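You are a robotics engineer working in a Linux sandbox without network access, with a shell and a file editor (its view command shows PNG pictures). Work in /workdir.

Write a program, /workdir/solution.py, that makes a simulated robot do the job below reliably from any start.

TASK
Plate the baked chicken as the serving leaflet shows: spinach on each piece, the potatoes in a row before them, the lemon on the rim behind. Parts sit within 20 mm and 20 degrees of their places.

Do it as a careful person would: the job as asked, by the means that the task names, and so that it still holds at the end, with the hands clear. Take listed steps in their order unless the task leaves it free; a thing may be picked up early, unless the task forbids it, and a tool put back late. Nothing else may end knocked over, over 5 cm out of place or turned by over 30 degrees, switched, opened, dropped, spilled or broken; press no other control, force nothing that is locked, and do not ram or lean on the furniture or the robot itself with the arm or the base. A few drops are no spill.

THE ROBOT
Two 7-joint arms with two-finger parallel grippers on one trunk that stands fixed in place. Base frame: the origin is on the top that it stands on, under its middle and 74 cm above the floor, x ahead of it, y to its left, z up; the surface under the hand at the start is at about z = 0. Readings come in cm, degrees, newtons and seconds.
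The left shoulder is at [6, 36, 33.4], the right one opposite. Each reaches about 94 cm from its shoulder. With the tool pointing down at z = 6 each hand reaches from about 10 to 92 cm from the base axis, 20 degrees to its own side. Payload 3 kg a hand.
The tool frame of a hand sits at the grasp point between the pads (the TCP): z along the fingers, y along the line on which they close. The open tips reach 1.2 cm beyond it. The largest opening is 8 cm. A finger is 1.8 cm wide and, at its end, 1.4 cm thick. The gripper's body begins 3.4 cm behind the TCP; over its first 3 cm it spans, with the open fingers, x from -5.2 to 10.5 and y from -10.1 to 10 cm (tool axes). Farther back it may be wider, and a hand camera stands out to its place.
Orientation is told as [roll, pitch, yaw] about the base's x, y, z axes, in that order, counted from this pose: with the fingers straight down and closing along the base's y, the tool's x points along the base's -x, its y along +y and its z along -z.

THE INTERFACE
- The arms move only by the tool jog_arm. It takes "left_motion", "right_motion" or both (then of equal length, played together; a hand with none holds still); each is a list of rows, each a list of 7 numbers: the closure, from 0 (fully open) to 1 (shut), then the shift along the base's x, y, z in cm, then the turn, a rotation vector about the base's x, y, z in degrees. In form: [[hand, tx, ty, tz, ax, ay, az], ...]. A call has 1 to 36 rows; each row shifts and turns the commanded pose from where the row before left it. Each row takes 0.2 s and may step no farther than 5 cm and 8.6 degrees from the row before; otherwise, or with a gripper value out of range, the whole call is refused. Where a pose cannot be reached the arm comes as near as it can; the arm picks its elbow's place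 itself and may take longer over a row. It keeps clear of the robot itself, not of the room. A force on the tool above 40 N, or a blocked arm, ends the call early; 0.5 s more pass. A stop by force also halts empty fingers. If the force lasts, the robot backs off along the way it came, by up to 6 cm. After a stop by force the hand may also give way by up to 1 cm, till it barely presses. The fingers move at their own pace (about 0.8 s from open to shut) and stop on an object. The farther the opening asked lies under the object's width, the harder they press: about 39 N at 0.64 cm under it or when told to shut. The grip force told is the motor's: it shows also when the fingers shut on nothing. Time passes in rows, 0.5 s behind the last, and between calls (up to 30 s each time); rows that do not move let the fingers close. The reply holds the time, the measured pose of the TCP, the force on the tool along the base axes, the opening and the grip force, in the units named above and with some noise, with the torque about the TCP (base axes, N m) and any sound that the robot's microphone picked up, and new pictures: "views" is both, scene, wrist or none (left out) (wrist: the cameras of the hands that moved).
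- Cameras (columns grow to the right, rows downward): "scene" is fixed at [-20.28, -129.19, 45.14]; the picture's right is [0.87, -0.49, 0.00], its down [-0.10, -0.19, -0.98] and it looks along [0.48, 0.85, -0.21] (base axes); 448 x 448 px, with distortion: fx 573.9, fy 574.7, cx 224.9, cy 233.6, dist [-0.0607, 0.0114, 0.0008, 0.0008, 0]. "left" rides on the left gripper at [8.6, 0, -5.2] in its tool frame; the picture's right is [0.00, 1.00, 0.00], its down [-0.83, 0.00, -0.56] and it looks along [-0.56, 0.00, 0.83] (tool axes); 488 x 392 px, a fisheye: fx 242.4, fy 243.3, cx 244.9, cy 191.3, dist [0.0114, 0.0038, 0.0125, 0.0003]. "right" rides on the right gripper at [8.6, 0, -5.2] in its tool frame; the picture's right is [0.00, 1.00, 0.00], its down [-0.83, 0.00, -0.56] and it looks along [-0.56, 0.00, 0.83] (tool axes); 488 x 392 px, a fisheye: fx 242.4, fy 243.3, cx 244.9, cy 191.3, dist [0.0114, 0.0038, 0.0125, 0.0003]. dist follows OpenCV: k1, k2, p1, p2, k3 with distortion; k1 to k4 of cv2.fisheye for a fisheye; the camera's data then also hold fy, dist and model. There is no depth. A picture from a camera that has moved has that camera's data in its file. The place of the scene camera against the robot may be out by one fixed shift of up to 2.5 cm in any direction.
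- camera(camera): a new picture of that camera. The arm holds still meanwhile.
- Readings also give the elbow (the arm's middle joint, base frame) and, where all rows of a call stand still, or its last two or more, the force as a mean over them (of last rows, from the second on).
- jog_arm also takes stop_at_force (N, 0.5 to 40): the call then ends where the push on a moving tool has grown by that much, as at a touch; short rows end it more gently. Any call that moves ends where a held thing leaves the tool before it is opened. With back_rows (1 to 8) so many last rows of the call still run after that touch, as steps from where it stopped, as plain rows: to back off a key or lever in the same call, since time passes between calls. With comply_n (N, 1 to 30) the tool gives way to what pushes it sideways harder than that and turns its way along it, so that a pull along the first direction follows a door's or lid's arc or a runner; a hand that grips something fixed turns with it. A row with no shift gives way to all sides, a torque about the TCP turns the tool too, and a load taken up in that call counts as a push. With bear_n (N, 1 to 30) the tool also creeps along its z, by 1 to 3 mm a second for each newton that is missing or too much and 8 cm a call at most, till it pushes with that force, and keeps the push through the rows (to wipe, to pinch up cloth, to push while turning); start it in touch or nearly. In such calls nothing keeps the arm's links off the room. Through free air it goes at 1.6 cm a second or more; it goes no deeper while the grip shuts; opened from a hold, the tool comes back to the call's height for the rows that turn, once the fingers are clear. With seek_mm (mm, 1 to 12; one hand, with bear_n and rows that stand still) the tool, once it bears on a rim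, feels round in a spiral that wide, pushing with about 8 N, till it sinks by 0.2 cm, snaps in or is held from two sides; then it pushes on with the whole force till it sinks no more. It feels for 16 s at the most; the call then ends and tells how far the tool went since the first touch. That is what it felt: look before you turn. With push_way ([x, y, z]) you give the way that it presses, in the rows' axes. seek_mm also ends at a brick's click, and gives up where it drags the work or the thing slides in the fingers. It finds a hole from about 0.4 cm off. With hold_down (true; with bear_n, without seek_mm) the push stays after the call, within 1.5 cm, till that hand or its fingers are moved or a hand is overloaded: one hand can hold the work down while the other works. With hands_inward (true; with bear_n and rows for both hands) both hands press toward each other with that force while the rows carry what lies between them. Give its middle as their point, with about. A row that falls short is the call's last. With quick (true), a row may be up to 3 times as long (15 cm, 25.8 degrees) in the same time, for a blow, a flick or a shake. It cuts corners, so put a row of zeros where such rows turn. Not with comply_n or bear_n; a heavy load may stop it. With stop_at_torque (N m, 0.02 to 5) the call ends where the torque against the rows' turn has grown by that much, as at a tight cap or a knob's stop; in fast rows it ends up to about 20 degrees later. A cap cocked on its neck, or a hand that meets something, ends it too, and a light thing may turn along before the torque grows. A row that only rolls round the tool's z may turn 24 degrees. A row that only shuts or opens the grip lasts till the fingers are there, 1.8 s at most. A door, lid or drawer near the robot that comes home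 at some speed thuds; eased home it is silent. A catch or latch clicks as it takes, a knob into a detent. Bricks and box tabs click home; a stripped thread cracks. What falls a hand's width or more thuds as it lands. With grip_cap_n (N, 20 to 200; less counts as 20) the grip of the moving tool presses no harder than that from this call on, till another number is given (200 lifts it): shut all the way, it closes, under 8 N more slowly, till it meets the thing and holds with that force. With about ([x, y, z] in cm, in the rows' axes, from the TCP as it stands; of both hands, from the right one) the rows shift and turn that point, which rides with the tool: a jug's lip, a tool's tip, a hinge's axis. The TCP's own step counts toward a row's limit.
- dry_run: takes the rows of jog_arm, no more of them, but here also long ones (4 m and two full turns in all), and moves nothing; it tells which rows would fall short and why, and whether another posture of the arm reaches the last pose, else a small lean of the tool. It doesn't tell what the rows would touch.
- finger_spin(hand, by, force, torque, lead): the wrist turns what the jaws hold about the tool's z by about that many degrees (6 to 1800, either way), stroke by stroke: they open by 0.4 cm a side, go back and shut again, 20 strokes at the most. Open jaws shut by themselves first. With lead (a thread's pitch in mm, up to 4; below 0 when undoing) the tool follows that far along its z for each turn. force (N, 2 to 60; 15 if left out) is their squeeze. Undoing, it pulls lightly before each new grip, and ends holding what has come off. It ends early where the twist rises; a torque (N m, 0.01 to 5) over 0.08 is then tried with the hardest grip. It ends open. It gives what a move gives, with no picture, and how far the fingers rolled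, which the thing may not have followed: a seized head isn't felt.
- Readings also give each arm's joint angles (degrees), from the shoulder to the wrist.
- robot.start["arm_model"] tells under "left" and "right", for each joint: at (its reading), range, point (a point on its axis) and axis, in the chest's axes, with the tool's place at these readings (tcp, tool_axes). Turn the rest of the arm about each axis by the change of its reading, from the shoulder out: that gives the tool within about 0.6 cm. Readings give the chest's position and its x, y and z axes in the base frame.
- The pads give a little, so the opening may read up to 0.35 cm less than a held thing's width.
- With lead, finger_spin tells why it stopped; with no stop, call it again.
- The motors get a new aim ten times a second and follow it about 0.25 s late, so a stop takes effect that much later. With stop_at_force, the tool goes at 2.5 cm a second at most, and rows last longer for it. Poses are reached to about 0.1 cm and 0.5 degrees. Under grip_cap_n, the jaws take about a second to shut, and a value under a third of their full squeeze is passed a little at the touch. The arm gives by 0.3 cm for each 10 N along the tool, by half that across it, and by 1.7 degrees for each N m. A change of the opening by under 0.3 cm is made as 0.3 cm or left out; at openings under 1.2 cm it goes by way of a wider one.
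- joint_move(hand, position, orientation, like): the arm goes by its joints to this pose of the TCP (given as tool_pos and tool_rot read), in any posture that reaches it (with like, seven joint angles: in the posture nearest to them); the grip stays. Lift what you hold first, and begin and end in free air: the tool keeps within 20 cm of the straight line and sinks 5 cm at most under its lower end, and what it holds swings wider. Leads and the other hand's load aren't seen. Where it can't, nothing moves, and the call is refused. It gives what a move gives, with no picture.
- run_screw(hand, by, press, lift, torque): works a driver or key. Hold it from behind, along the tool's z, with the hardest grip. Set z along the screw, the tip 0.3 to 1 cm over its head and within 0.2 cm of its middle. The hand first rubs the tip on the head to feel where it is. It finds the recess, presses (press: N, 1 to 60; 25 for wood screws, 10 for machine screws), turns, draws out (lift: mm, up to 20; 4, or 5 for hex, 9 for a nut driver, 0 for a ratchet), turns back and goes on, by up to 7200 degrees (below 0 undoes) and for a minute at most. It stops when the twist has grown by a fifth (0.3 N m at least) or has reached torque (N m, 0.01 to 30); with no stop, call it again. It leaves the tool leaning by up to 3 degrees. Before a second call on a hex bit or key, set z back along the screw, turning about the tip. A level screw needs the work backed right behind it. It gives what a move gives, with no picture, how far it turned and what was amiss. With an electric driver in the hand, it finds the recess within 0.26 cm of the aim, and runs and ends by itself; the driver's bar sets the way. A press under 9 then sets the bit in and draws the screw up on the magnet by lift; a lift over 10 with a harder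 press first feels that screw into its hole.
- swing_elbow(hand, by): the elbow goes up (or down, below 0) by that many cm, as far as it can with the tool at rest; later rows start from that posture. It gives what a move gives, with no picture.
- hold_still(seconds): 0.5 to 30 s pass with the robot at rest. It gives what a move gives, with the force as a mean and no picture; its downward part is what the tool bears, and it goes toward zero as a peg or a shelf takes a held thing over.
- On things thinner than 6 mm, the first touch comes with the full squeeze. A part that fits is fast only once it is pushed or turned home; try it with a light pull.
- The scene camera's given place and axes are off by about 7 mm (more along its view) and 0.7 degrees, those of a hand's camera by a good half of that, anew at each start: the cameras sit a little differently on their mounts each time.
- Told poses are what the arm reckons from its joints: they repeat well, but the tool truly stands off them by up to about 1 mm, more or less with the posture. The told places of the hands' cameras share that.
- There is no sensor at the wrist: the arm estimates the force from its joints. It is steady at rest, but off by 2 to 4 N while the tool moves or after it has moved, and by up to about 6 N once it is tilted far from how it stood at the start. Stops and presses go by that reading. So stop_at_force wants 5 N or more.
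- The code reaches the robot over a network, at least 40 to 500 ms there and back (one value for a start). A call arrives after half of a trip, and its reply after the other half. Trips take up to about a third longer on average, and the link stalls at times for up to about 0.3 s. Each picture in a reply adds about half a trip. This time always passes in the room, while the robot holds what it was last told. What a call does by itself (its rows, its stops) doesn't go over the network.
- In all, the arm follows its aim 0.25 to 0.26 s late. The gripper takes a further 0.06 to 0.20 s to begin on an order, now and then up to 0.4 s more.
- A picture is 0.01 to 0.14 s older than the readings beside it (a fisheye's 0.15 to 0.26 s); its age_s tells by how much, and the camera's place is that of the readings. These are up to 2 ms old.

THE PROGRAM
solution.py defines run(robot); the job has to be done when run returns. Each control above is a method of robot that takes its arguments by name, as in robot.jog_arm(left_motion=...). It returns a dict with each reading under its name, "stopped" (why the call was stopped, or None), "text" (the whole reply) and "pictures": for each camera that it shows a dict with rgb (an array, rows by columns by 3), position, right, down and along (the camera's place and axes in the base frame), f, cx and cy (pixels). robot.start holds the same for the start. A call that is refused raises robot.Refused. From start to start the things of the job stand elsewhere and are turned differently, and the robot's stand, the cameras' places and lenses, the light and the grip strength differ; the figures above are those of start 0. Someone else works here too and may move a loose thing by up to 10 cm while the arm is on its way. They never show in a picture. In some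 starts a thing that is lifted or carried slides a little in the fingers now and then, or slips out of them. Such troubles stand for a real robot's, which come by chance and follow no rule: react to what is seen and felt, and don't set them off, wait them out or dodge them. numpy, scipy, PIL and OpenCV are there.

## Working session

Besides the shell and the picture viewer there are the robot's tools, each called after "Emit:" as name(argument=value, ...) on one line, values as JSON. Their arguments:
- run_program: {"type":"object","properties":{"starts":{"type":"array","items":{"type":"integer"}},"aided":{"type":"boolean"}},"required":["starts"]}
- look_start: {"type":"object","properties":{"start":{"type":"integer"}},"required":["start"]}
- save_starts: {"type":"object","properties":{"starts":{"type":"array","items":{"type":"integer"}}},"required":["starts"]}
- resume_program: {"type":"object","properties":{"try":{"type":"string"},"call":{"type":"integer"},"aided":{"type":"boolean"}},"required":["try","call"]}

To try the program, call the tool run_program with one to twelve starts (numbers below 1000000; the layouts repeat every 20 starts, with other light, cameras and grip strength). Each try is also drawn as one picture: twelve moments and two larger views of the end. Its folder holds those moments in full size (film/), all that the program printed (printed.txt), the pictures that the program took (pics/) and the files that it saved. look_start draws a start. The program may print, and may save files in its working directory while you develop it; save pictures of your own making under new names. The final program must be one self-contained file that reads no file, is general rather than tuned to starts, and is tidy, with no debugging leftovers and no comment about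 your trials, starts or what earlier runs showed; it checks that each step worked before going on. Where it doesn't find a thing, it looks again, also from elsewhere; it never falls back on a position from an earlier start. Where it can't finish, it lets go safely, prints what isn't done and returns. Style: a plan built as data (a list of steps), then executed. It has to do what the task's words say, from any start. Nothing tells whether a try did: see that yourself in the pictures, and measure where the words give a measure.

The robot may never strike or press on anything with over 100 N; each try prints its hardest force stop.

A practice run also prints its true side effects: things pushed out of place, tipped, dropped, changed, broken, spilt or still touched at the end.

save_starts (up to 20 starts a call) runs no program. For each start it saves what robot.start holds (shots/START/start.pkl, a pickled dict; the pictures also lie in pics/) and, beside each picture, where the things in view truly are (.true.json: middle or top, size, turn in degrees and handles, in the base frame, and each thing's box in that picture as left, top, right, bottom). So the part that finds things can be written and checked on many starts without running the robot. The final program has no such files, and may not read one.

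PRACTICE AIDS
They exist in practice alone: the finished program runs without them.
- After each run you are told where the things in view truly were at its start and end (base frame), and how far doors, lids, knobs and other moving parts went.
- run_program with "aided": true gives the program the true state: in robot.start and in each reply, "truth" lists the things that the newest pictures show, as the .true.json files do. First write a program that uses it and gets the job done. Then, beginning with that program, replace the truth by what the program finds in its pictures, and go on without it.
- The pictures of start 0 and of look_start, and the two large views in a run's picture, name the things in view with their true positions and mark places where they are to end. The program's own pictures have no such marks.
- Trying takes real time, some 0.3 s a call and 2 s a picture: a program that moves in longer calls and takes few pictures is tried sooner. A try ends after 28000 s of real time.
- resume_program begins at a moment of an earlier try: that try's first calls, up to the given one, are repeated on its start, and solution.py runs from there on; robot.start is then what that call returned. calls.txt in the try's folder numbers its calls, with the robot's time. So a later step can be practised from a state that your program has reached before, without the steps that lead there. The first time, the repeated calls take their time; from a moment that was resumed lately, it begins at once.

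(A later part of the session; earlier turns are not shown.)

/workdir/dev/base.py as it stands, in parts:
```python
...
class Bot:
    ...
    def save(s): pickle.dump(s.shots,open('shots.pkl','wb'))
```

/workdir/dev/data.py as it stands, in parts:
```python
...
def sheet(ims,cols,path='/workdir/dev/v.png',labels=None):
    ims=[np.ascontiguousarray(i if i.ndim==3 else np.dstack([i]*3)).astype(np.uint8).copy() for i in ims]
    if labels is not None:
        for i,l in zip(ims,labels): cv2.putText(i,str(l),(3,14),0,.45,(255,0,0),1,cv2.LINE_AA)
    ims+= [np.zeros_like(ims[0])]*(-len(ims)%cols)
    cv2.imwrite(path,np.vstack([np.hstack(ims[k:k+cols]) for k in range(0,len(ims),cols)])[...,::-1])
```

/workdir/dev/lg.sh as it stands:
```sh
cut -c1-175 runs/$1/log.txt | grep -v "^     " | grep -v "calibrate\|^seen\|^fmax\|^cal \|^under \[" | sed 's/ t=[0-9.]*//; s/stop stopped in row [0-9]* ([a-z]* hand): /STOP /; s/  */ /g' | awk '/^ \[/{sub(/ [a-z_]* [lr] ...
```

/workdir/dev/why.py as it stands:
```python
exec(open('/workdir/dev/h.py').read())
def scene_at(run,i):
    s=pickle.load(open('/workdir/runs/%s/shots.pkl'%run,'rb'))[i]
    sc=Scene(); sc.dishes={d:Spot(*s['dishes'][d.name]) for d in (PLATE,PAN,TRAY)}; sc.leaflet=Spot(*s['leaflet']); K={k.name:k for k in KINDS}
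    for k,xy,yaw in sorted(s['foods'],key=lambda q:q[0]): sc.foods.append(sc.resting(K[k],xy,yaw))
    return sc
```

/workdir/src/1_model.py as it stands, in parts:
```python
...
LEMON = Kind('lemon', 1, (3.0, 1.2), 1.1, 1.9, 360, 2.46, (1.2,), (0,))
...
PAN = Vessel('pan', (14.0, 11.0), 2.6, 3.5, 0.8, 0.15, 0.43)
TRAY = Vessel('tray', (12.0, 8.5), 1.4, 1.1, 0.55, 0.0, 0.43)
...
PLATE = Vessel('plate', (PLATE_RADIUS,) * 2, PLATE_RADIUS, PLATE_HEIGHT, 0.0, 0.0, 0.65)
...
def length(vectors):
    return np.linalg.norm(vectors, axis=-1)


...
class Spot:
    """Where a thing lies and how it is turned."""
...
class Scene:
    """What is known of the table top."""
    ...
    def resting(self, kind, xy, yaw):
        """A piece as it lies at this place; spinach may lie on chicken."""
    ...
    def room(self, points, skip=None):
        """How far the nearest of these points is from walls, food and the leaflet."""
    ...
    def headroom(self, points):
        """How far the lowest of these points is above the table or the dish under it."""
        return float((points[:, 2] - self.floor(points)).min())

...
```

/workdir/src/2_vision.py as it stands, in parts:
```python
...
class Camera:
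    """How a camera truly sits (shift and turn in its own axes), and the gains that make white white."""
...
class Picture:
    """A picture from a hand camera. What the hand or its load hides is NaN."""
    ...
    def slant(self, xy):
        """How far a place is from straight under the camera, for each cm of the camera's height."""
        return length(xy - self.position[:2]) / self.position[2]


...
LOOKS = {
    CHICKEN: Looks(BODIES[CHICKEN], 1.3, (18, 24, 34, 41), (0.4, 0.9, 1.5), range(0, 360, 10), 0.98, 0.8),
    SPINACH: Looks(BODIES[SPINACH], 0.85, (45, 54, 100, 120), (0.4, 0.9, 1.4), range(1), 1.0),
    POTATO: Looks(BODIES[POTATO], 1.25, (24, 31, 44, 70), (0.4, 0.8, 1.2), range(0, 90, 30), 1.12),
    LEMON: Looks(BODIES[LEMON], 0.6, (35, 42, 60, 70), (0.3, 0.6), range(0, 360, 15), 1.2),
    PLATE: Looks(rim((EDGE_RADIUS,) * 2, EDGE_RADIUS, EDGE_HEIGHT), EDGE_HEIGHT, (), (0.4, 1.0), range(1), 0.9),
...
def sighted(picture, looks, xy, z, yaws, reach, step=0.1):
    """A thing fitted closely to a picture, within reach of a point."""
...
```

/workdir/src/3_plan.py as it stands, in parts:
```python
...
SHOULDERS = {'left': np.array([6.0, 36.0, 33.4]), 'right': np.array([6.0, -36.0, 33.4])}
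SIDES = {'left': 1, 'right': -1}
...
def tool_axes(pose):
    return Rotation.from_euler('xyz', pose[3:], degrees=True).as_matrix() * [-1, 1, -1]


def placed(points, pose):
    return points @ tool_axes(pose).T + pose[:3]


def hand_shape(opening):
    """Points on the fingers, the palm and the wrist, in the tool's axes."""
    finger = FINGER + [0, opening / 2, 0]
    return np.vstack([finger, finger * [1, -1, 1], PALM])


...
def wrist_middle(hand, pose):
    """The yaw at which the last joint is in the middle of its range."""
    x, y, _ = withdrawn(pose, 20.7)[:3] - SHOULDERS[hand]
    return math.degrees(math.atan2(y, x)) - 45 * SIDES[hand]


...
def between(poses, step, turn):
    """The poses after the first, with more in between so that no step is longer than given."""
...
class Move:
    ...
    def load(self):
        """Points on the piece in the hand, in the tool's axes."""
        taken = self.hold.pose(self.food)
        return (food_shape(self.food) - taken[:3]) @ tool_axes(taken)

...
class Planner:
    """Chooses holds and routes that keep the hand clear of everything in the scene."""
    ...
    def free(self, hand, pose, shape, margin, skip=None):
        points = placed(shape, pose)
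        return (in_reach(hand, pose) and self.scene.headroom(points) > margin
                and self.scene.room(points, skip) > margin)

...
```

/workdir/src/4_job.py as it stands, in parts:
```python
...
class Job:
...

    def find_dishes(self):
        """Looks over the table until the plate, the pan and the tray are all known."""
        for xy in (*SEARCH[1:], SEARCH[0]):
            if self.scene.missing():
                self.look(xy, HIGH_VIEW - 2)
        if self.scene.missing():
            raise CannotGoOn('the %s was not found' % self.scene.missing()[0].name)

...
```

```bash
cd /workdir && grep -v "^     \|^seen\|^under" runs/057_start104/log.txt | cut -c1-190 | awk 'NR>22' | awk '{k=$1; if(k==p && (k=="noroute"||k=="dry")){c++; next} if(c)print "   ... x"c; c=0; p=k; print}' | head -130
```

```text
  [17 inspect_plate l t=114.0] [19, 17, 28, 122, 8, 56, 42]
  [18 serve l t=118.4] [6, -10, 18, 160, 15, 49, 12]
left chicken left pinch  [27.1 22.1  2.9  0.  20.   7. ] [34.3  1.1  3.1  0.  20.  -1. ] 6.0
  [19 close_look l t=122.1] [8, -4, 20, 168, 23, 35, 14]
pinch 4.18 4.38/9.0
  [20 goal_as_seen l t=137.3] [23, 25, 22, 135, 7, 36, 38]
stop stopped in row 5 (left hand): the force on the tool changed by as much [34.4  1.1  3.7  0.1 20.2 -0.9]
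put 4.36/8.4
  [21 inspect_plate l t=147.5] [18, 13, 26, 127, 10, 56, 38]
  [22 serve l t=152.0] [1, 10, 11, 135, 3, 55, 11]
right spinach left pinch  [42.1 30.9  2.   0.   0.   0. ] [34.1 -5.8  5.2  0.   0.  -1. ] 5.0
  [23 close_look l t=156.3] [-1, 5, 8, 162, -3, 14, 10]
pinch 3.12 3.34/6.4
  [24 goal_as_seen l t=172.0] [40, 22, 14, 136, -13, 23, 64]
put 3.34/5.7
  [25 inspect_plate l t=182.8] [25, 16, 22, 122, 10, 57, 41]
  [26 serve l t=187.3] [9, 6, 10, 131, 6, 62, 15]
left spinach left press slide [42.1 19.7  3.3  0.   0.   0. ] [40.4 20.7  3.3  0.   0.  -0. ] 0.0
  [27 close_look l t=194.7] [13, 6, 11, 157, -3, 18, 27]
press z -0.07 [-1.0, 1.2, 3.5]
  [28 perform l t=210.5] [8, 3, 10, 134, 6, 61, 15]
  [29 serve l t=213.9] [9, 10, 10, 136, 6, 54, 14]
left spinach left pinch  [40.7 20.5  2.3  0.   0.  45. ] [34.7  1.1  5.2  0.   0.  44. ] 5.0
  [30 close_look l t=219.5] [17, 6, 7, 159, -1, 15, 70]
pinch 3.12 3.30/8.4
  [31 goal_as_seen l t=234.1] [39, 17, 10, 146, -8, 18, 101]
put 3.30/8.4
  [32 inspect_plate l t=245.7] [23, 13, 21, 127, 11, 56, 37]
  [33 serve r t=255.1] [7, -14, 3, 164, 6, 49, 6]
left potato right pinch  [ 28.2 -35.    2.7   0.   20.  -30. ] [ 27.6   1.7   3.2   0.   20.  179. ] 4.6
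  [34 close_look r t=259.3] [0, -7, -4, 172, 15, 34, 13]
pinch 2.73 2.96/7.5
  [35 goal_as_seen r t=281.9] [34, 19, 24, 146, -77, 25, -49]
put 2.96/7.4
  [36 inspect_plate r t=296.9] [26, 8, 20, 133, 14, 54, 36]
  [37 serve r t=301.6] [10, -14, 5, 165, 8, 49, 8]
right potato right pinch  [ 30.  -27.3   2.7   0.   10.   10. ] [27.4 -6.2  2.9  0.  10.  -1. ] 4.6
  [38 close_look r t=305.7] [12, -7, 8, 173, 7, 24, 4]
pinch 2.73 2.96/7.0
  [39 goal_as_seen r t=320.1] [31, 11, 21, 157, 11, 20, 41]
put 2.92/9.3
  [40 inspect_plate r t=331.8] [23, 4, 19, 139, 15, 54, 32]
  [41 serve r t=336.3] [12, -21, 4, 171, 8, 50, 8]
middle potato right pinch  [ 22.6 -28.6   2.7   0.   36.   70. ] [ 26.2  -1.9   3.2   0.   36.  239. ] 4.6
  [42 close_look r t=342.4] [24, -1, 17, 168, -22, 47, -9]
pinch 2.88 3.08/6.6
  [43 goal_as_seen r t=363.3] [-4, 20, 53, 154, -163, 22, -34]
put 3.08/7.1
noroute [ 24.  -6.  10.   0.  36. 239.] [ 36. -50.  50.   0.   0.   0.]
miss [-13.3  39.8 -34.5   1.   35.9 229.1]
noroute [ 23. -10.  16.   1.  36. 229.] [35. -2. 17.  0. 20.  0.]
   ... x3
  [44 inspect_plate l t=380.6] [19, 3, 29, 141, 17, 52, 36]
  [45 serve l t=384.2] [21, 12, 29, 135, 13, 48, 40]
noplan middle potato
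  [46 serve l t=397.5] [19, 4, 31, 144, 18, 46, 36]
dry left hand would fall short: row 2, 3, 4, 5, 6 (row 2: the arm would meet the other arm; short by 1.0 cm and 2.0 degrees; no clear posture reaches the 
   ... x6
noplan middle potato
None left press slide [ 28.1   1.4   4.4   0.    0.  -91. ] [ 26.6   4.    4.9   0.    0.  -91. ] 0.0
  [47 close_look l t=413.8] [40, 5, 16, 154, -4, 20, -30]
press z -0.06 [-0.8, 0.3, 2.6]
  [48 perform l t=433.1] [35, -2, 10, 141, 17, 56, 33]
noroute [ 23. -10.  16.   1.  36. 229.] [ 43. -23.  14.   0.  20.  -0.]
   ... x3
noplan lemon
noroute [ 23. -10.  16.   1.  36. 229.] [ 40. -19.  14.   0.  20.   0.]
   ... x3
noplan lemon
None left pinch  [34.7  1.   3.2  0.   0.  -1. ] [37.  23.3  2.9  0.   0.  -1. ] 5.1
  [49 close_look l t=449.0] [35, 12, 14, 146, -8, 22, 55]
pinch 4.18 4.42/9.1
  [50 goal_as_seen l t=463.0] [16, 10, 4, 166, -11, 4, 29]
put 4.42/9.6
  [51 perform l t=473.7] [9, -3, 7, 142, 7, 60, 12]
noroute [ 23. -10.  16.   1.  36. 229.] [ 43. -23.  14.   0.  20.  -0.]
   ... x3
noplan lemon
noroute [ 23. -10.  16.   1.  36. 229.] [ 40. -19.  14.   0.  20.   0.]
   ... x3
noplan lemon
noroute [ 23. -10.  16.   1.  36. 229.] [ 46. -27.  14.   0.  20.   0.]
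   ... x3
noplan lemon
noroute [ 23. -10.  16.   1.  36. 229.] [40. -2. 17.  0. 20.  0.]
   ... x3
  [52 serve l t=490.9] [12, 4, 5, 143, 6, 52, 12]
noplan left chicken
  [53 serve l t=503.3] [9, -2, 3, 151, 6, 51, 8]
noplan left chicken
None left pinch  [34.7  1.   4.9  0.  20.  15. ] [27.  23.3  2.   0.  20.  15. ] 5.0
  [54 close_look l t=517.9] [26, 15, 18, 137, 20, 41, 42]
gone
  [55 perform l t=523.4] [23, 12, 16, 123, 10, 61, 33]
  [56 serve l t=527.8] [11, 4, 6, 144, 6, 52, 12]
left chicken left pinch  [37.1 23.3  2.6  0.   0.   5. ] [34.2  1.1  3.1  0.   0.  -1. ] 6.0
  [57 close_look l t=532.5] [13, 0, 9, 167, -1, 12, 28]
pinch 4.18 4.42/9.8
  [58 goal_as_seen l t=547.3] [32, 19, 16, 145, -18, 17, 62]
put 4.42/9.7
  [59 inspect_plate l t=558.2] [19, 13, 25, 127, 10, 56, 37]
noroute [ 23. -10.  16.   1.  36. 229.] [ 43. -23.  14.   0.  20.  -0.]
   ... x3
noplan lemon
noroute [ 23. -10.  16.   1.  36. 229.] [ 40. -19.  14.   0.  20.   0.]
   ... x3
noplan lemon
noroute [ 23. -10.  16.   1.  36. 229.] [ 46. -27.  14.   0.  20.   0.]
   ... x3
noplan lemon
noroute [ 23. -10.  16.   1.  36. 229.] [40. -2. 17.  0. 20.  0.]
   ... x7
dry left hand would fall short: row 2, 3, 4, 7, 8 (row 2: the arm would meet the other arm; short by 1.2 cm and 2.0 degrees; no clear posture reaches the 
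   ... x4
noplan middle potato
  [60 serve l t=581.4] [20, 5, 30, 144, 18, 47, 36]
dry left hand would fall short: row 2, 3, 4, 5, 6 (row 2: the arm would meet the other arm; short by 1.0 cm and 2.0 degrees; no clear posture reaches the 
   ... x4
noplan middle potato
None left press slide [28.2  1.3  4.4  0.   0.  10. ] [26.3  3.6  4.9  0.   0.  10. ] 0.0
  [61 close_look l t=597.1] [8, 8, 46, 153, -16, 22, 79]
press z -0.03 [0.0, 1.4, 2.5]
  [62 perform l t=614.5] [-2, -2, 47, 141, 19, 56, 32]
noroute [ 23. -10.  16.   1.  36. 229.] [ 43. -23.  14.   0.  20.  -0.]
   ... x3
noplan lemon
noroute [ 23. -10.  16.   1.  36. 229.] [ 40. -19.  14.   0.  20.   0.]
   ... x3
noplan lemon
noroute [ 23. -10.  16.   1.  36. 229.] [ 46. -27.  14.   0.  20.   0.]
```

```bash
cd /workdir && for s in 102 106; do echo == $s; bash dev/lg.sh 057_start$s | tail -n 14; done
```

```text
== 102
left chicken left press slide [ 35. 34. 4.2 0. 10. -10. ] [ 34.6 32.1 4.2 0. 10. -10. ] 0.0 [22]
STOP the force on the tool passed its limit a [35.1 34. 4.4 -0.1 10.2 -6.7]
STOP the force on the tool passed its limit a [35.1 34. 4.4 -0.1 10.2 -6.7] | press z 0.12 [-0.7, 0.1, 0.7] [23] [24]
left chicken left pinch [ 35.6 31.9 2.6 0. 0. -10. ] [33.9 5.4 3.1 0. 0. 1. ] 6.0 [25] | pinch 4.18 4.40/8.5
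STOP the held thing left the tool; the comman [35.1 23.7 8.2 -0.1 -0.1 -7.1] | lost 4.12 0.0 [26] [27] [28]
left chicken left pinch [ 35. 27.1 2.6 0. 0. -10. ] [33.9 5.4 3.1 0. 0. 1. ] 6.0 [29] | pinch 4.18 4.40/8.8 [30] | put 4.40/8.1 [31] [32]
right spinach left pinch [ 36.6 39.4 2. 0. 0. -90. ] [ 33.1 -1.4 5.2 0. 0. -89. ] 5.0 [33] | pinch 3.12 3.32/10.4 [34] | put 3.28/8.9 [35] [36]
left spinach left pinch [ 40. 24.3 2.3 0. 0. -75. ] [ 33.2 5.4 5.1 0. 0. -74. ] 5.0 [37] | pinch 3.12 3.32/8.6 [38] | put 3.32/8.7 [39] [40]
left potato right pinch [ 26.2 -30.2 2.7 0. 36. -55. ] [ 26.4 5.7 3.2 0. 36. 181. ] 4.6 [41] | pinch 2.73 2.92/9.1 [42] | put 2.92/9.3 [43] [44]
right potato right pinch [ 24.2 -21.8 2.7 0. 20. 5. ] [ 26.5 -2.2 3.2 0. 20. 181. ] 4.6 [45] | pinch 2.73 2.92/9.0 [46] | put 2.92/8.6 [47] [48]
middle potato right pinch [ 31. -20.6 2.7 0. 10. 85. ] [25.2 1.6 3.2 0. 10. 91. ] 4.6 [49] | pinch 2.73 2.92/8.4 [50] | put 2.92/8.9 [51] [52]
lemon right cage slide [ 40.4 -20.2 2.8 -0. 0. -69. ] [ 38.5 -20.9 2.8 -0. 0. -69. ] 3.8 [53] [54] [55]
lemon right pinch [ 39. -20.7 1.6 -0. 0. -69. ] [40.6 1.9 3.2 -6.4 0. 91. ] 3.3 [56]
STOP the force on the tool changed by as muc [ 39. -20.8 1.6 0. 0.1 -69. ] | pinch 2.06 2.24/7.1 [57] | put 2.24/6.8 [58] [59]
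== 106
right chicken left pinch [27.6 30.6 2.6 0. 20. -4. ] [32.9 -5.6 3.1 0. 20. -4. ] 6.0 [19] | pinch 4.18 4.35/13.2 [20] | put 4.35/13.2 [21] [22]
left chicken left pinch [27.3 22.3 2.6 0. 20. 7. ] [33.5 1.3 3.1 0. 20. -4. ] 6.0 [23] | pinch 4.18 4.35/12.6 [24] | put 4.35/12.6 [25] [26]
right spinach left pinch [38.5 27.7 2. 0. 0. -0. ] [32.7 -5.6 5.2 0. 0. -4. ] 5.0 [27] | pinch 3.12 3.30/10.1 [28] | put 3.30/9.7 [29] [30]
left spinach left pinch [ 38.2 19.7 2. 0. 0. -75. ] [ 33.5 1.3 5.2 0. 0. -79. ] 5.0 [31] | pinch 3.12 3.32/12.4 [32] | put 3.32/12.3 [33] [34]
left potato right pinch [ 28. -31.4 2.7 0. 20. 40. ] [ 26.7 2.2 3.2 0. 20. 176. ] 4.6 [35] | pinch 2.73 2.91/10.1 [36] | put 2.91/10.1 [37] [38]
right potato right pinch [ 26.5 -23.2 2.7 0. 20. 90. ] [ 26.1 -5.6 3.2 0. 20. 176. ] 4.6 [39] | pinch 2.73 2.91/10.5 [40] | put 2.91/10.2 [41] [42]
middle potato right pinch [ 33.4 -22.9 2.7 0. 0. 125. ] [25. -1.7 2.9 0. 0. 86. ] 4.6 [43] | pinch 2.73 2.87/12.4 [44] | put 2.87/12.9 [45] [46]
lemon right cage slide [ 40.7 -31.4 2.5 0. 0. 39. ] [ 39.1 -30.3 2.5 0. 0. -1. ] 3.8 [47] [48] [49]
lemon right pinch [ 39.4 -30.5 1.6 -0. 0. 179. ] [40.6 -2.8 3.5 -6.4 0. 86. ] 3.8 [50]
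STOP the force on the tool changed by as muc [ 3.950e+01 -3.050e+01 1.700e+00 3.000e-01 -1.000e-01 1.791e+02]
STOP the held thing left the tool; the comma [ 39.6 -30.5 2. 0.4 0.2 179.2] | pinch 2.06 2.02/0.7 [51] [52] [53]
lemon right pinch [ 39.4 -30.7 1.6 -0. 0. 180. ] [40.6 -2.8 3.5 -6.4 0. 86. ] 3.8 [54]
STOP the force on the tool changed by as muc [ 3.950e+01 -3.070e+01 1.600e+00 1.000e-01 0.000e+00 1.799e+02] | pinch 2.06 2.23/9.7 [55] | put 2.23/9.7 [56] [57]
untwist [53.1, -67.2, -39.1, 126.8, -37.9, 109.8, 20.7]
```

```bash
cd /workdir && cat dev/data.py | head -40; ls runs/056_start102/pics | sed -n '108,135p' | tr '\n' ' '; cat runs/056_start102/pics/294_right.json; python3 - <<'E'
from PIL import Image
ims=[Image.open('/workdir/runs/056_start102/pics/%d_right.png'%i) for i in (279,294,297,300)]
w,h=ims[0].size
o=Image.new('RGB',(2*w,2*h))
for k,i in enumerate(ims): o.paste(i,(k%2*w,k//2*h))
o=o.resize((int(2*w*1.3),int(2*h*1.3)),Image.LANCZOS); o.save('/workdir/dev/lemon102.png')
E
```

```text
import pickle,glob,numpy as np,cv2
def runs(pat=('022','025')):
    return {int(d.split('start')[1]):d for p in pat for d in sorted(glob.glob('/workdir/runs/%s_*'%p))}
def load(d): return pickle.load(open(d+'/shots.pkl','rb'))
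def sheet(ims,cols,path='/workdir/dev/v.png',labels=None):
    ims=[np.ascontiguousarray(i if i.ndim==3 else np.dstack([i]*3)).astype(np.uint8).copy() for i in ims]
    if labels is not None:
        for i,l in zip(ims,labels): cv2.putText(i,str(l),(3,14),0,.45,(255,0,0),1,cv2.LINE_AA)
    ims+= [np.zeros_like(ims[0])]*(-len(ims)%cols)
    cv2.imwrite(path,np.vstack([np.hstack(ims[k:k+cols]) for k in range(0,len(ims),cols)])[...,::-1])
304_right.png 308_left.json 308_left.png 312_right.json 312_right.png 315_right.json 315_right.png 319_right.json 319_right.png 322_right.json 322_right.png 326_left.json 326_left.png 330_right.json 330_right.png 334_right.json 334_right.png 337_right.json 337_right.png 342_left.json 342_left.png 346_right.json 346_right.png 350_right.json 350_right.png 353_right.json 353_right.png 356_right.json {"position": [39.52, -9.93, 26.97], "right": [-0.0035, 1.0, 0.0007], "down": [0.9688, 0.0031, 0.2479], "along": [0.2479, 0.0015, -0.9688], "f": 242.4, "cx": 244.9, "cy": 191.3, "fy": 243.3, "dist": [0.0114, 0.0038, 0.0125, 0.0003], "model": "fisheye", "age_s": 0.23}
```

View /workdir/dev/lemon102.png

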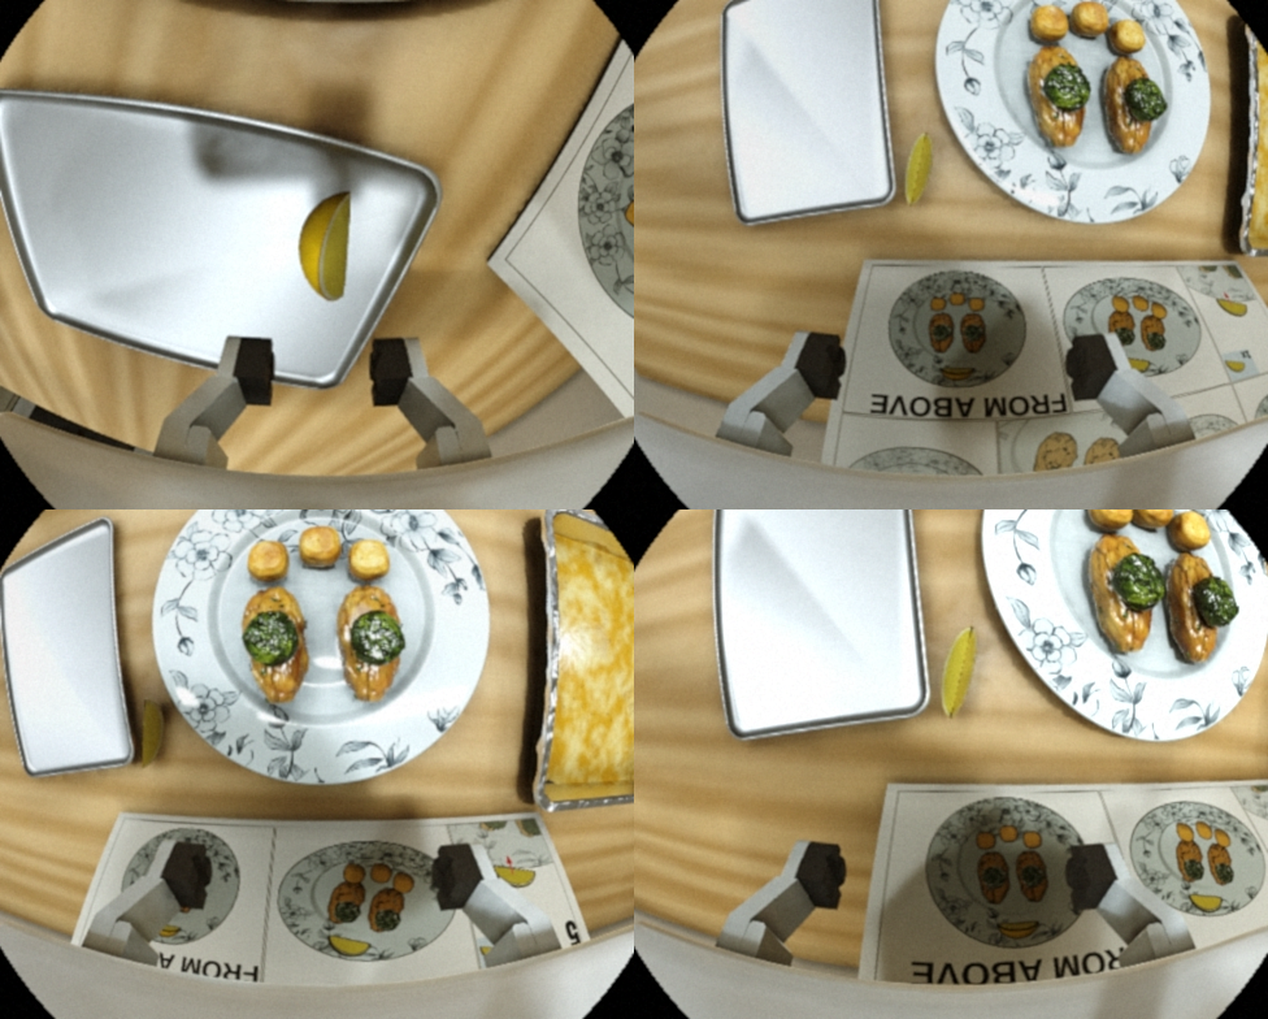

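```bash
cd /workdir && cat > dev/rind.py <<'E'
exec(open('/workdir/dev/h.py').read())
import json
from PIL import Image
def rind_body(a=2.95,r=2.3,half=24):
    return np.array([[a*math.sin(t), r*math.cos(t)*math.sin(u), r-r*math.cos(t)*math.cos(u)] for t in np.linspace(-np.pi/2,np.pi/2,17) for u in np.radians(np.linspace(-half,half,5))])
S=load('/workdir/runs/057_start102'); cams={h:[q for q in S if q['hand']==h][-1]['cam'] for h in ('left','right')}
def pics():
    for f in sorted(glob.glob('/workdir/runs/056_start102/pics/*_right.png')):
        n=int(f.split('/')[-1][:3])
        if n<294: continue
        d=json.load(open(f[:-3]+'json')); d={k:np.array(v) if isinstance(v,list) else v for k,v in d.items()}; d['rgb']=np.array(Image.open(f).convert('RGB'))
        p=Picture(d,Camera(*cams['right']),[])
        if p.slant(np.array([39.6,-13.2]))<0.7: yield n,p
if __name__=='__main__':
    for n,p in pics():
        xy=np.array([39.6,-13.2]); o='%d slant %.2f h %.0f'%(n,p.slant(xy),p.position[2])
        s=sighted(p,LOOKS[LEMON],xy,0.0,np.r_[np.arange(156,181,3),np.arange(-24,1,3)],0.8); o+=' | face %.2f %.2f'%(s.fit,s.score)
        for r,lev in ((2.3,0.9),(2.1,0.9),(1.9,0.9)):
            L=replace(LOOKS[LEMON],body=rind_body(r=r),level=lev,depths=(0.3,0.5))
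            s=sighted(p,L,xy,0.0,np.arange(156,181,3),0.8); o+=' | r%.1f %.2f %.2f %s %d'%(r,s.fit,s.score,s.xy.round(1),s.yaw)
        print(o)
E
python3 dev/rind.py; ls runs | grep -v start | head; ls -d runs/04* runs/05* | wc -l
```

```text
294 slant 0.12 h 27 | face 1.35 1.15 | r2.3 1.98 1.47 [ 39.8 -13. ] 168 | r2.1 2.14 1.48 [ 39.7 -13. ] 168 | r1.9 2.19 1.46 [ 39.6 -13. ] 168
297 slant 0.61 h 25 | face 1.59 1.36 | r2.3 1.59 1.29 [ 39.7 -12.9] 168 | r2.1 1.74 1.37 [ 39.8 -13.2] 168 | r1.9 1.93 1.41 [ 39.8 -13.2] 168
300 slant 0.03 h 22 | face 1.45 1.14 | r2.3 2.13 1.47 [ 39.8 -13. ] 165 | r2.1 2.42 1.47 [ 39.7 -13. ] 165 | r1.9 2.37 1.47 [ 39.5 -12.9] 168
304 slant 0.64 h 27 | face 1.47 1.24 | r2.3 1.67 1.27 [ 39.7 -13.2] 171 | r2.1 1.75 1.27 [ 39.8 -13.3] 171 | r1.9 1.83 1.31 [ 40.1 -13.3] 165
312 slant 0.51 h 27 | face 1.82 1.37 | r2.3 1.86 1.37 [ 39.3 -12.7] 165 | r2.1 1.99 1.40 [ 39.5 -12.7] 165 | r1.9 1.89 1.37 [ 39.7 -12.7] 165
315 slant 0.01 h 22 | face 1.45 1.12 | r2.3 2.17 1.46 [ 39.8 -13. ] 165 | r2.1 2.38 1.46 [ 39.7 -13. ] 165 | r1.9 2.35 1.45 [ 39.5 -12.9] 168
319 slant 0.21 h 22 | face 1.31 1.13 | r2.3 1.89 1.39 [ 39.7 -13.1] 168 | r2.1 2.02 1.37 [ 39.9 -13.1] 165 | r1.9 1.86 1.39 [ 39.9 -13.1] 168
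322 slant 0.63 h 27 | face 1.47 1.21 | r2.3 1.60 1.24 [ 39.7 -13.2] 171 | r2.1 1.65 1.24 [ 39.8 -13.3] 171 | r1.9 1.67 1.30 [ 40.  -13.2] 165
330 slant 0.51 h 27 | face 1.87 1.46 | r2.3 1.83 1.40 [ 39.4 -12.7] 165 | r2.1 1.98 1.40 [ 39.6 -12.7] 165 | r1.9 1.92 1.38 [ 39.7 -12.7] 165
334 slant 0.21 h 22 | face 1.28 1.10 | r2.3 1.95 1.40 [ 39.6 -13.2] 168 | r2.1 2.01 1.37 [ 39.9 -13.2] 165 | r1.9 1.94 1.40 [ 39.9 -13.2] 165
337 slant 0.64 h 27 | face 1.43 1.20 | r2.3 1.61 1.27 [ 39.8 -13.2] 171 | r2.1 1.78 1.32 [ 40.  -13.2] 165 | r1.9 1.87 1.33 [ 40.  -13.2] 165
346 slant 0.51 h 27 | face 1.83 1.39 | r2.3 1.82 1.39 [ 39.4 -12.7] 165 | r2.1 2.01 1.41 [ 39.6 -12.7] 165 | r1.9 1.96 1.39 [ 39.7 -12.7] 165
350 slant 0.22 h 22 | face 1.26 1.09 | r2.3 1.92 1.37 [ 39.6 -13.1] 168 | r2.1 2.01 1.37 [ 39.9 -13.1] 165 | r1.9 1.93 1.38 [ 39.9 -13.1] 165
353 slant 0.19 h 27 | face 1.51 1.19 | r2.3 2.05 1.48 [ 39.7 -13. ] 165 | r2.1 2.28 1.49 [ 39.6 -12.9] 165 | r1.9 2.33 1.44 [ 39.5 -12.9] 168
356 slant 0.63 h 25 | face 1.44 1.27 | r2.3 1.52 1.33 [ 39.6 -13. ] 171 | r2.1 1.69 1.31 [ 39.7 -13.2] 171 | r1.9 1.78 1.37 [ 39.7 -13.2] 171
359 slant 0.01 h 22 | face 1.43 1.16 | r2.3 2.13 1.47 [ 39.8 -13. ] 165 | r2.1 2.43 1.47 [ 39.8 -13. ] 165 | r1.9 2.34 1.46 [ 39.5 -12.9] 168
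362 slant 0.21 h 22 | face 1.31 1.06 | r2.3 1.95 1.41 [ 39.6 -13.1] 168 | r2.1 2.06 1.39 [ 39.9 -13.1] 165 | r1.9 1.93 1.40 [ 39.8 -13.1] 165
365 slant 0.20 h 27 | face 1.51 1.21 | r2.3 2.06 1.48 [ 39.8 -13. ] 165 | r2.1 2.26 1.47 [ 39.8 -13. ] 165 | r1.9 2.32 1.46 [ 39.6 -12.9] 168
369 slant 0.64 h 25 | face 1.50 1.28 | r2.3 1.55 1.34 [ 39.6 -13. ] 171 | r2.1 1.73 1.35 [ 39.9 -13.2] 168 | r1.9 1.87 1.38 [ 39.7 -13.2] 171
372 slant 0.01 h 22 | face 1.42 1.16 | r2.3 2.11 1.47 [ 39.8 -13. ] 165 | r2.1 2.41 1.47 [ 39.8 -13. ] 165 | r1.9 2.34 1.45 [ 39.5 -12.9] 168
375 slant 0.21 h 22 | face 1.31 1.06 | r2.3 1.97 1.41 [ 39.6 -13.1] 168 | r2.1 2.07 1.40 [ 39.9 -13.1] 165 | r1.9 1.94 1.41 [ 39.9 -13.1] 165
378 slant 0.63 h 27 | face 1.47 1.23 | r2.3 1.61 1.27 [ 39.7 -13.2] 171 | r2.1 1.72 1.31 [ 39.7 -13.2] 171 | r1.9 1.75 1.31 [ 40.  -13.2] 165
387 slant 0.51 h 27 | face 1.81 1.43 | r2.3 1.83 1.38 [ 39.4 -12.7] 165 | r2.1 2.02 1.42 [ 39.6 -12.7] 165 | r1.9 1.95 1.40 [ 39.7 -12.7] 165
390 slant 0.21 h 22 | face 1.27 1.06 | r2.3 1.96 1.41 [ 39.6 -13.1] 168 | r2.1 2.05 1.42 [ 39.7 -13.1] 168 | r1.9 1.96 1.41 [ 39.8 -13.1] 168
393 slant 0.63 h 27 | face 1.43 1.23 | r2.3 1.64 1.25 [ 39.8 -13.2] 171 | r2.1 1.78 1.33 [ 40.  -13.2] 165 | r1.9 1.81 1.34 [ 40.  -13.2] 165
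401 slant 0.51 h 27 | face 1.80 1.42 | r2.3 1.85 1.39 [ 39.4 -12.7] 165 | r2.1 2.01 1.40 [ 39.5 -12.7] 165 | r1.9 1.93 1.38 [ 39.6 -12.7] 165
404 slant 0.22 h 22 | face 1.28 1.06 | r2.3 1.92 1.39 [ 39.6 -13.1] 168 | r2.1 2.01 1.39 [ 39.8 -13.1] 165 | r1.9 1.92 1.41 [ 39.8 -13.1] 165
408 slant 0.63 h 27 | face 1.46 1.22 | r2.3 1.61 1.26 [ 39.7 -13.2] 171 | r2.1 1.70 1.29 [ 40.  -13.2] 165 | r1.9 1.78 1.32 [ 40.  -13.2] 165
416 slant 0.52 h 27 | face 1.84 1.40 | r2.3 1.83 1.39 [ 39.4 -12.7] 165 | r2.1 2.03 1.42 [ 39.6 -12.7] 165 | r1.9 1.96 1.40 [ 39.7 -12.7] 165
419 slant 0.22 h 22 | face 1.24 1.03 | r2.3 1.92 1.39 [ 39.7 -13.1] 168 | r2.1 2.04 1.39 [ 39.9 -13.1] 168 | r1.9 1.90 1.38 [ 39.9 -13.1] 168
422 slant 0.20 h 27 | face 1.54 1.18 | r2.3 2.06 1.49 [ 39.7 -13. ] 165 | r2.1 2.28 1.46 [ 39.8 -13. ] 165 | r1.9 2.30 1.43 [ 39.5 -12.9] 168
425 slant 0.64 h 25 | face 1.53 1.31 | r2.3 1.57 1.33 [ 39.5 -12.9] 171 | r2.1 1.68 1.33 [ 39.5 -13.2] 174 | r1.9 1.92 1.40 [ 39.7 -13.2] 171
61
```

```bash
cd /workdir && cat > dev/rind2.py <<'E'
exec(open('/workdir/dev/rind.py').read().split("if __name__")[0])
L=replace(LOOKS[LEMON],body=rind_body(r=2.1),level=0.9,depths=(0.3,0.5))
rows=[]
for d in sorted(glob.glob('/workdir/runs/05[0137]_start*')):
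    S=load(d)
    for i,s in enumerate(S[:-1]):
        if s['tag'] not in('serve','inspect_plate','perform','search','close_look','find_dishes'): continue
        nxt=S[i+1]
        le=[f for f in nxt['foods'] if f[0]=='lemon']
        if not le or len(nxt['dishes'])<3: continue
        p=pic(s,Camera(*s['cam'])); xy,yaw=le[0][1:]
        if p.slant(xy)>0.6: continue
        sc=Scene(); sc.dishes={k:Spot(*nxt['dishes'][k.name]) for k in (PLATE,PAN,TRAY)}
        z=sc.resting(LEMON,xy,yaw).z
        a=sighted(p,LOOKS[LEMON],xy,z,yaw+np.arange(-6,7,3),0.8); b=sighted(p,L,xy,z,yaw+np.arange(-12,13,3),1.2)
        if a.shown<0.65: continue
        rows.append((d[-12:],i,s['tag'],p.slant(xy),a.fit,a.score,b.fit,b.score,z))
pickle.dump(rows,open('/workdir/dev/rind_rows.pkl','wb'))
A=np.array([r[3:] for r in rows]); print(len(A))
for lo,hi in ((0,.15),(.15,.3),(.3,.45),(.45,.6)):
    m=(A[:,0]>=lo)&(A[:,0]<hi); print(lo,m.sum(),np.percentile(A[m,3]-A[m,1],[0,50,90,99,100]))
for r in sorted(rows,key=lambda r:r[4]-r[6])[:12]: print(r[:3],np.array(r[3:]))
E
time python3 dev/rind2.py
```

```text
244
0 95 [-1.26 -0.88 -0.68 -0.52 -0.31]
0.15 48 [-1.15 -0.85 -0.41 -0.06 -0.05]
0.3 38 [-1.38 -0.94 -0.4  -0.24 -0.23]
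0.45 63 [-1.4  -0.96 -0.09 -0.    0.08]
('/053_start95', 34, 'serve') [0.54 1.85 1.38 1.93 1.31 0.43]
('/053_start95', 13, 'find_dishes') [0.16 1.78 1.49 1.73 1.24 0.43]
('057_start106', 42, 'serve') [0.51 1.8  1.33 1.75 1.22 0.43]
('/053_start95', 40, 'perform') [0.27 1.86 1.3  1.8  1.23 0.43]
('/051_start88', 53, 'perform') [0.57 1.81 1.46 1.74 1.2  0.43]
('/051_start88', 68, 'perform') [0.57 1.79 1.46 1.73 1.21 0.43]
('/051_start88', 71, 'perform') [0.57 1.78 1.46 1.71 1.2  0.43]
('/051_start88', 56, 'perform') [0.57 1.82 1.46 1.75 1.21 0.43]
('/051_start88', 59, 'perform') [0.57 1.82 1.46 1.73 1.21 0.43]
('/051_start88', 65, 'perform') [0.57 1.8  1.45 1.71 1.2  0.43]
('057_start102', 44, 'serve') [0.58 1.91 1.35 1.81 1.16 0.43]
('057_start106', 13, 'find_dishes') [0.24 1.85 1.44 1.74 1.26 0.43]
real	0m13.149s
user	0m12.500s
sys	0m0.656s
```

```bash
cd /workdir && cat > dev/t104.py <<'E'
exec(open('/workdir/dev/why.py').read())
sc=scene_at('057_start104',44); P=Planner(sc); h='right'
start=np.array([23.8,-6,9.7,0,36,239.]); shape=hand_shape(3.9)
def why(p):
    axis = tool_axes(p)[:, 2]; ts = SHOULDERS[h] - (p[:3] - 20.7 * axis); al=ts@axis
    pts=placed(shape,p)
    return 'span %.1f wrist %.0f room %.1f head %.1f'%(math.hypot(al, length(ts - al * axis) - 8.8),p[5]-wrist_middle(h,p),sc.room(pts),sc.headroom(pts))
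print(why(start))
for goal in (np.array([36,-50,50,0,0,0.]),np.array([35,-2,17,0,20,0.])):
    z=max(start[2],goal[2]); ways=[[goal]]
    for rise,(x,y) in itertools.product((0,6),((35,18),(36,36),(28,0))):
        hub=[x,y*SIDES[h],z+rise]; ways.append([np.r_[hub,start[3:]],np.r_[hub,goal[3:]],goal])
    for w in ways:
        bad=[p for p in between([start]+w,1.5,12) if not P.free(h,p,shape,0.6)]
        print(w[0][:3],len(bad),bad and (bad[0].round(),why(bad[0])))
# how far joint 5 winds in all logged runs
import re
v=[]
for f in sorted(glob.glob('/workdir/runs/0[45]*_start*/log.txt')):
    L=open(f).read().splitlines(); last=''
    for l in L:
        if ' pinch ' in l and '[' in l: last=l
        m=re.match(r'  \[(\d+) (\w+) .*\] \[(.*)\]',l)
        if m:
            j=list(map(int,m[3].split(','))); 
            if abs(j[4])>95: print(f[14:27],m[1],m[2],j,re.sub(' +',' ',last)[:110])
print(sum('noroute' in open(f).read() for f in glob.glob('/workdir/runs/0[45]*_start*/log.txt')))
E
python3 dev/t104.py; grep -c noroute runs/0[45]*_start*/log.txt | grep -v ':0'
```

```text
span 19.8 wrist 135 room 5.1 head 6.2
[ 36. -50.  50.] 19 (array([ 24.,  -7.,  11.,   0.,  35., 233.]), 'span 18.5 wrist 128 room 6.1 head 7.2')
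[ 35. -18.  50.] 31 (array([ 24.,  -6.,  11.,   0.,  36., 239.]), 'span 18.8 wrist 136 room 6.4 head 7.6')
[ 36. -36.  50.] 39 (array([ 24.,  -7.,  11.,   0.,  36., 239.]), 'span 18.6 wrist 136 room 6.2 head 7.4')
[28.  0. 50.] 14 (array([ 24.,  -6.,  11.,   0.,  36., 239.]), 'span 19.1 wrist 135 room 6.5 head 7.7')
[ 35. -18.  56.] 34 (array([ 24.,  -6.,  11.,   0.,  36., 239.]), 'span 18.8 wrist 136 room 6.5 head 7.6')
[ 36. -36.  56.] 42 (array([ 24.,  -7.,  11.,   0.,  36., 239.]), 'span 18.6 wrist 136 room 6.3 head 7.4')
[28.  0. 56.] 15 (array([ 24.,  -6.,  11.,   0.,  36., 239.]), 'span 19.1 wrist 135 room 6.5 head 7.7')
[35. -2. 17.] 3 (array([ 24.,  -6.,  10.,   0.,  35., 228.]), 'span 19.8 wrist 119 room 5.4 head 6.6')
[ 35. -18.  17.] 19 (array([ 25.,  -7.,  10.,   0.,  36., 239.]), 'span 19.1 wrist 138 room 5.7 head 6.9')
[ 36. -36.  17.] 35 (array([ 24.,  -7.,  10.,   0.,  36., 239.]), 'span 18.9 wrist 137 room 5.4 head 6.5')
[28.  0. 17.] 4 (array([ 24.,  -5.,  11.,   0.,  36., 239.]), 'span 20.0 wrist 135 room 6.1 head 7.3')
[ 35. -18.  23.] 22 (array([ 25.,  -7.,  11.,   0.,  36., 239.]), 'span 19.0 wrist 137 room 5.9 head 7.2')
[ 36. -36.  23.] 36 (array([ 24.,  -7.,  10.,   0.,  36., 239.]), 'span 18.8 wrist 137 room 5.6 head 6.8')
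[28.  0. 23.] 8 (array([ 24.,  -5.,  11.,   0.,  36., 239.]), 'span 19.6 wrist 135 room 6.3 head 7.5')
040_start75/l 32 goal_as_seen [34, 19, 27, 148, -97, 30, -35] left potato right pinch [ 23.1 -29.1 2.7 0. 28. 5. ] [ 26. 0.4 3.2 0. 28. 187. ] 4.6
040_start75/l 36 goal_as_seen [34, 10, 21, 158, -106, 24, -30] right potato right pinch [ 28.1 -37.1 2.3 0. 28. -70. ] [ 26.9 -6.9 2.8 0. 28. 187. ] 4.6
051_start84/l 42 goal_as_seen [29, 14, 26, 155, -99, 29, -30] right potato right pinch [ 22.6 -28.5 2.7 0. 28. 5. ] [ 27.4 -6. 3.2 0. 28. 179. ] 4.1000000000000005
051_start85/l 39 goal_as_seen [30, 13, 31, 158, -96, 31, -25] right potato right pinch [ 27.6 -33.2 2.7 0. 28. 50. ] [ 23.9 -6.2 3.2 0. 28. 178. ] 4.6
051_start87/l 32 goal_as_seen [10, 20, 39, 152, -100, 24, -47] left potato right pinch [ 29.3 -31.5 2.7 0. 20. 5. ] [ 28.3 -4.1 3.2 0. 20. 189. ] 4.6
051_start89/l 32 goal_as_seen [30, 15, 27, 154, -99, 30, -30] left potato right pinch [ 24.5 -29.1 2.7 0. 28. 0. ] [ 26.8 -4.7 3.2 0. 28. 181. ] 4.6
053_start101/ 38 goal_as_seen [18, 19, 27, 148, -97, 21, -49] left potato right pinch [ 30.3 -29.5 2.7 0. 20. 0. ] [ 31.7 -4.2 3.2 0. 20. 186. ] 4.6
053_start95/l 32 goal_as_seen [28, 20, 33, 148, -97, 32, -36] left potato right pinch [ 23.1 -29. 2.7 0. 28. 5. ] [ 26.1 0.4 3.2 0. 28. 187. ] 4.6
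053_start95/l 36 goal_as_seen [34, 10, 27, 160, -109, 34, -21] right potato right pinch [ 28.1 -37.1 2.7 0. 36. -75. ] [ 26.8 -6.7 2.9 0. 36. 187. ] 4.6
057_start104/ 43 goal_as_seen [-4, 20, 53, 154, -163, 22, -34] middle potato right pinch [ 22.6 -28.6 2.7 0. 36. 70. ] [ 26.2 -1.9 3.2 0. 36. 239. ] 4.6
1
runs/057_start104/log.txt:65
```

```bash
cd /workdir && python3 - <<'E'
import sys,glob,json; sys.path.insert(0,'dev')
from data import *
fs=sorted(glob.glob('runs/056_start106/pics/*_[lr]*.png'))
print(len(fs)); 
calls=[l.split() for l in open('runs/056_start106/calls.txt')]
cam=[c for c in calls if c[-1]=='camera']; fs=[f for f in fs if not f.split('/')[-1].startswith('000')]
print(len(cam),len(fs))
sel=list(zip(cam,fs))[46:76]
ims=[cv2.resize(cv2.imread(f)[:330,40:450,::-1],(246,198),interpolation=cv2.INTER_AREA) for c,f in sel]
sheet(ims,6,labels=['%s %ss'%(c[0],c[1]) for c,f in sel])
E
```

```text
74
72 72
```

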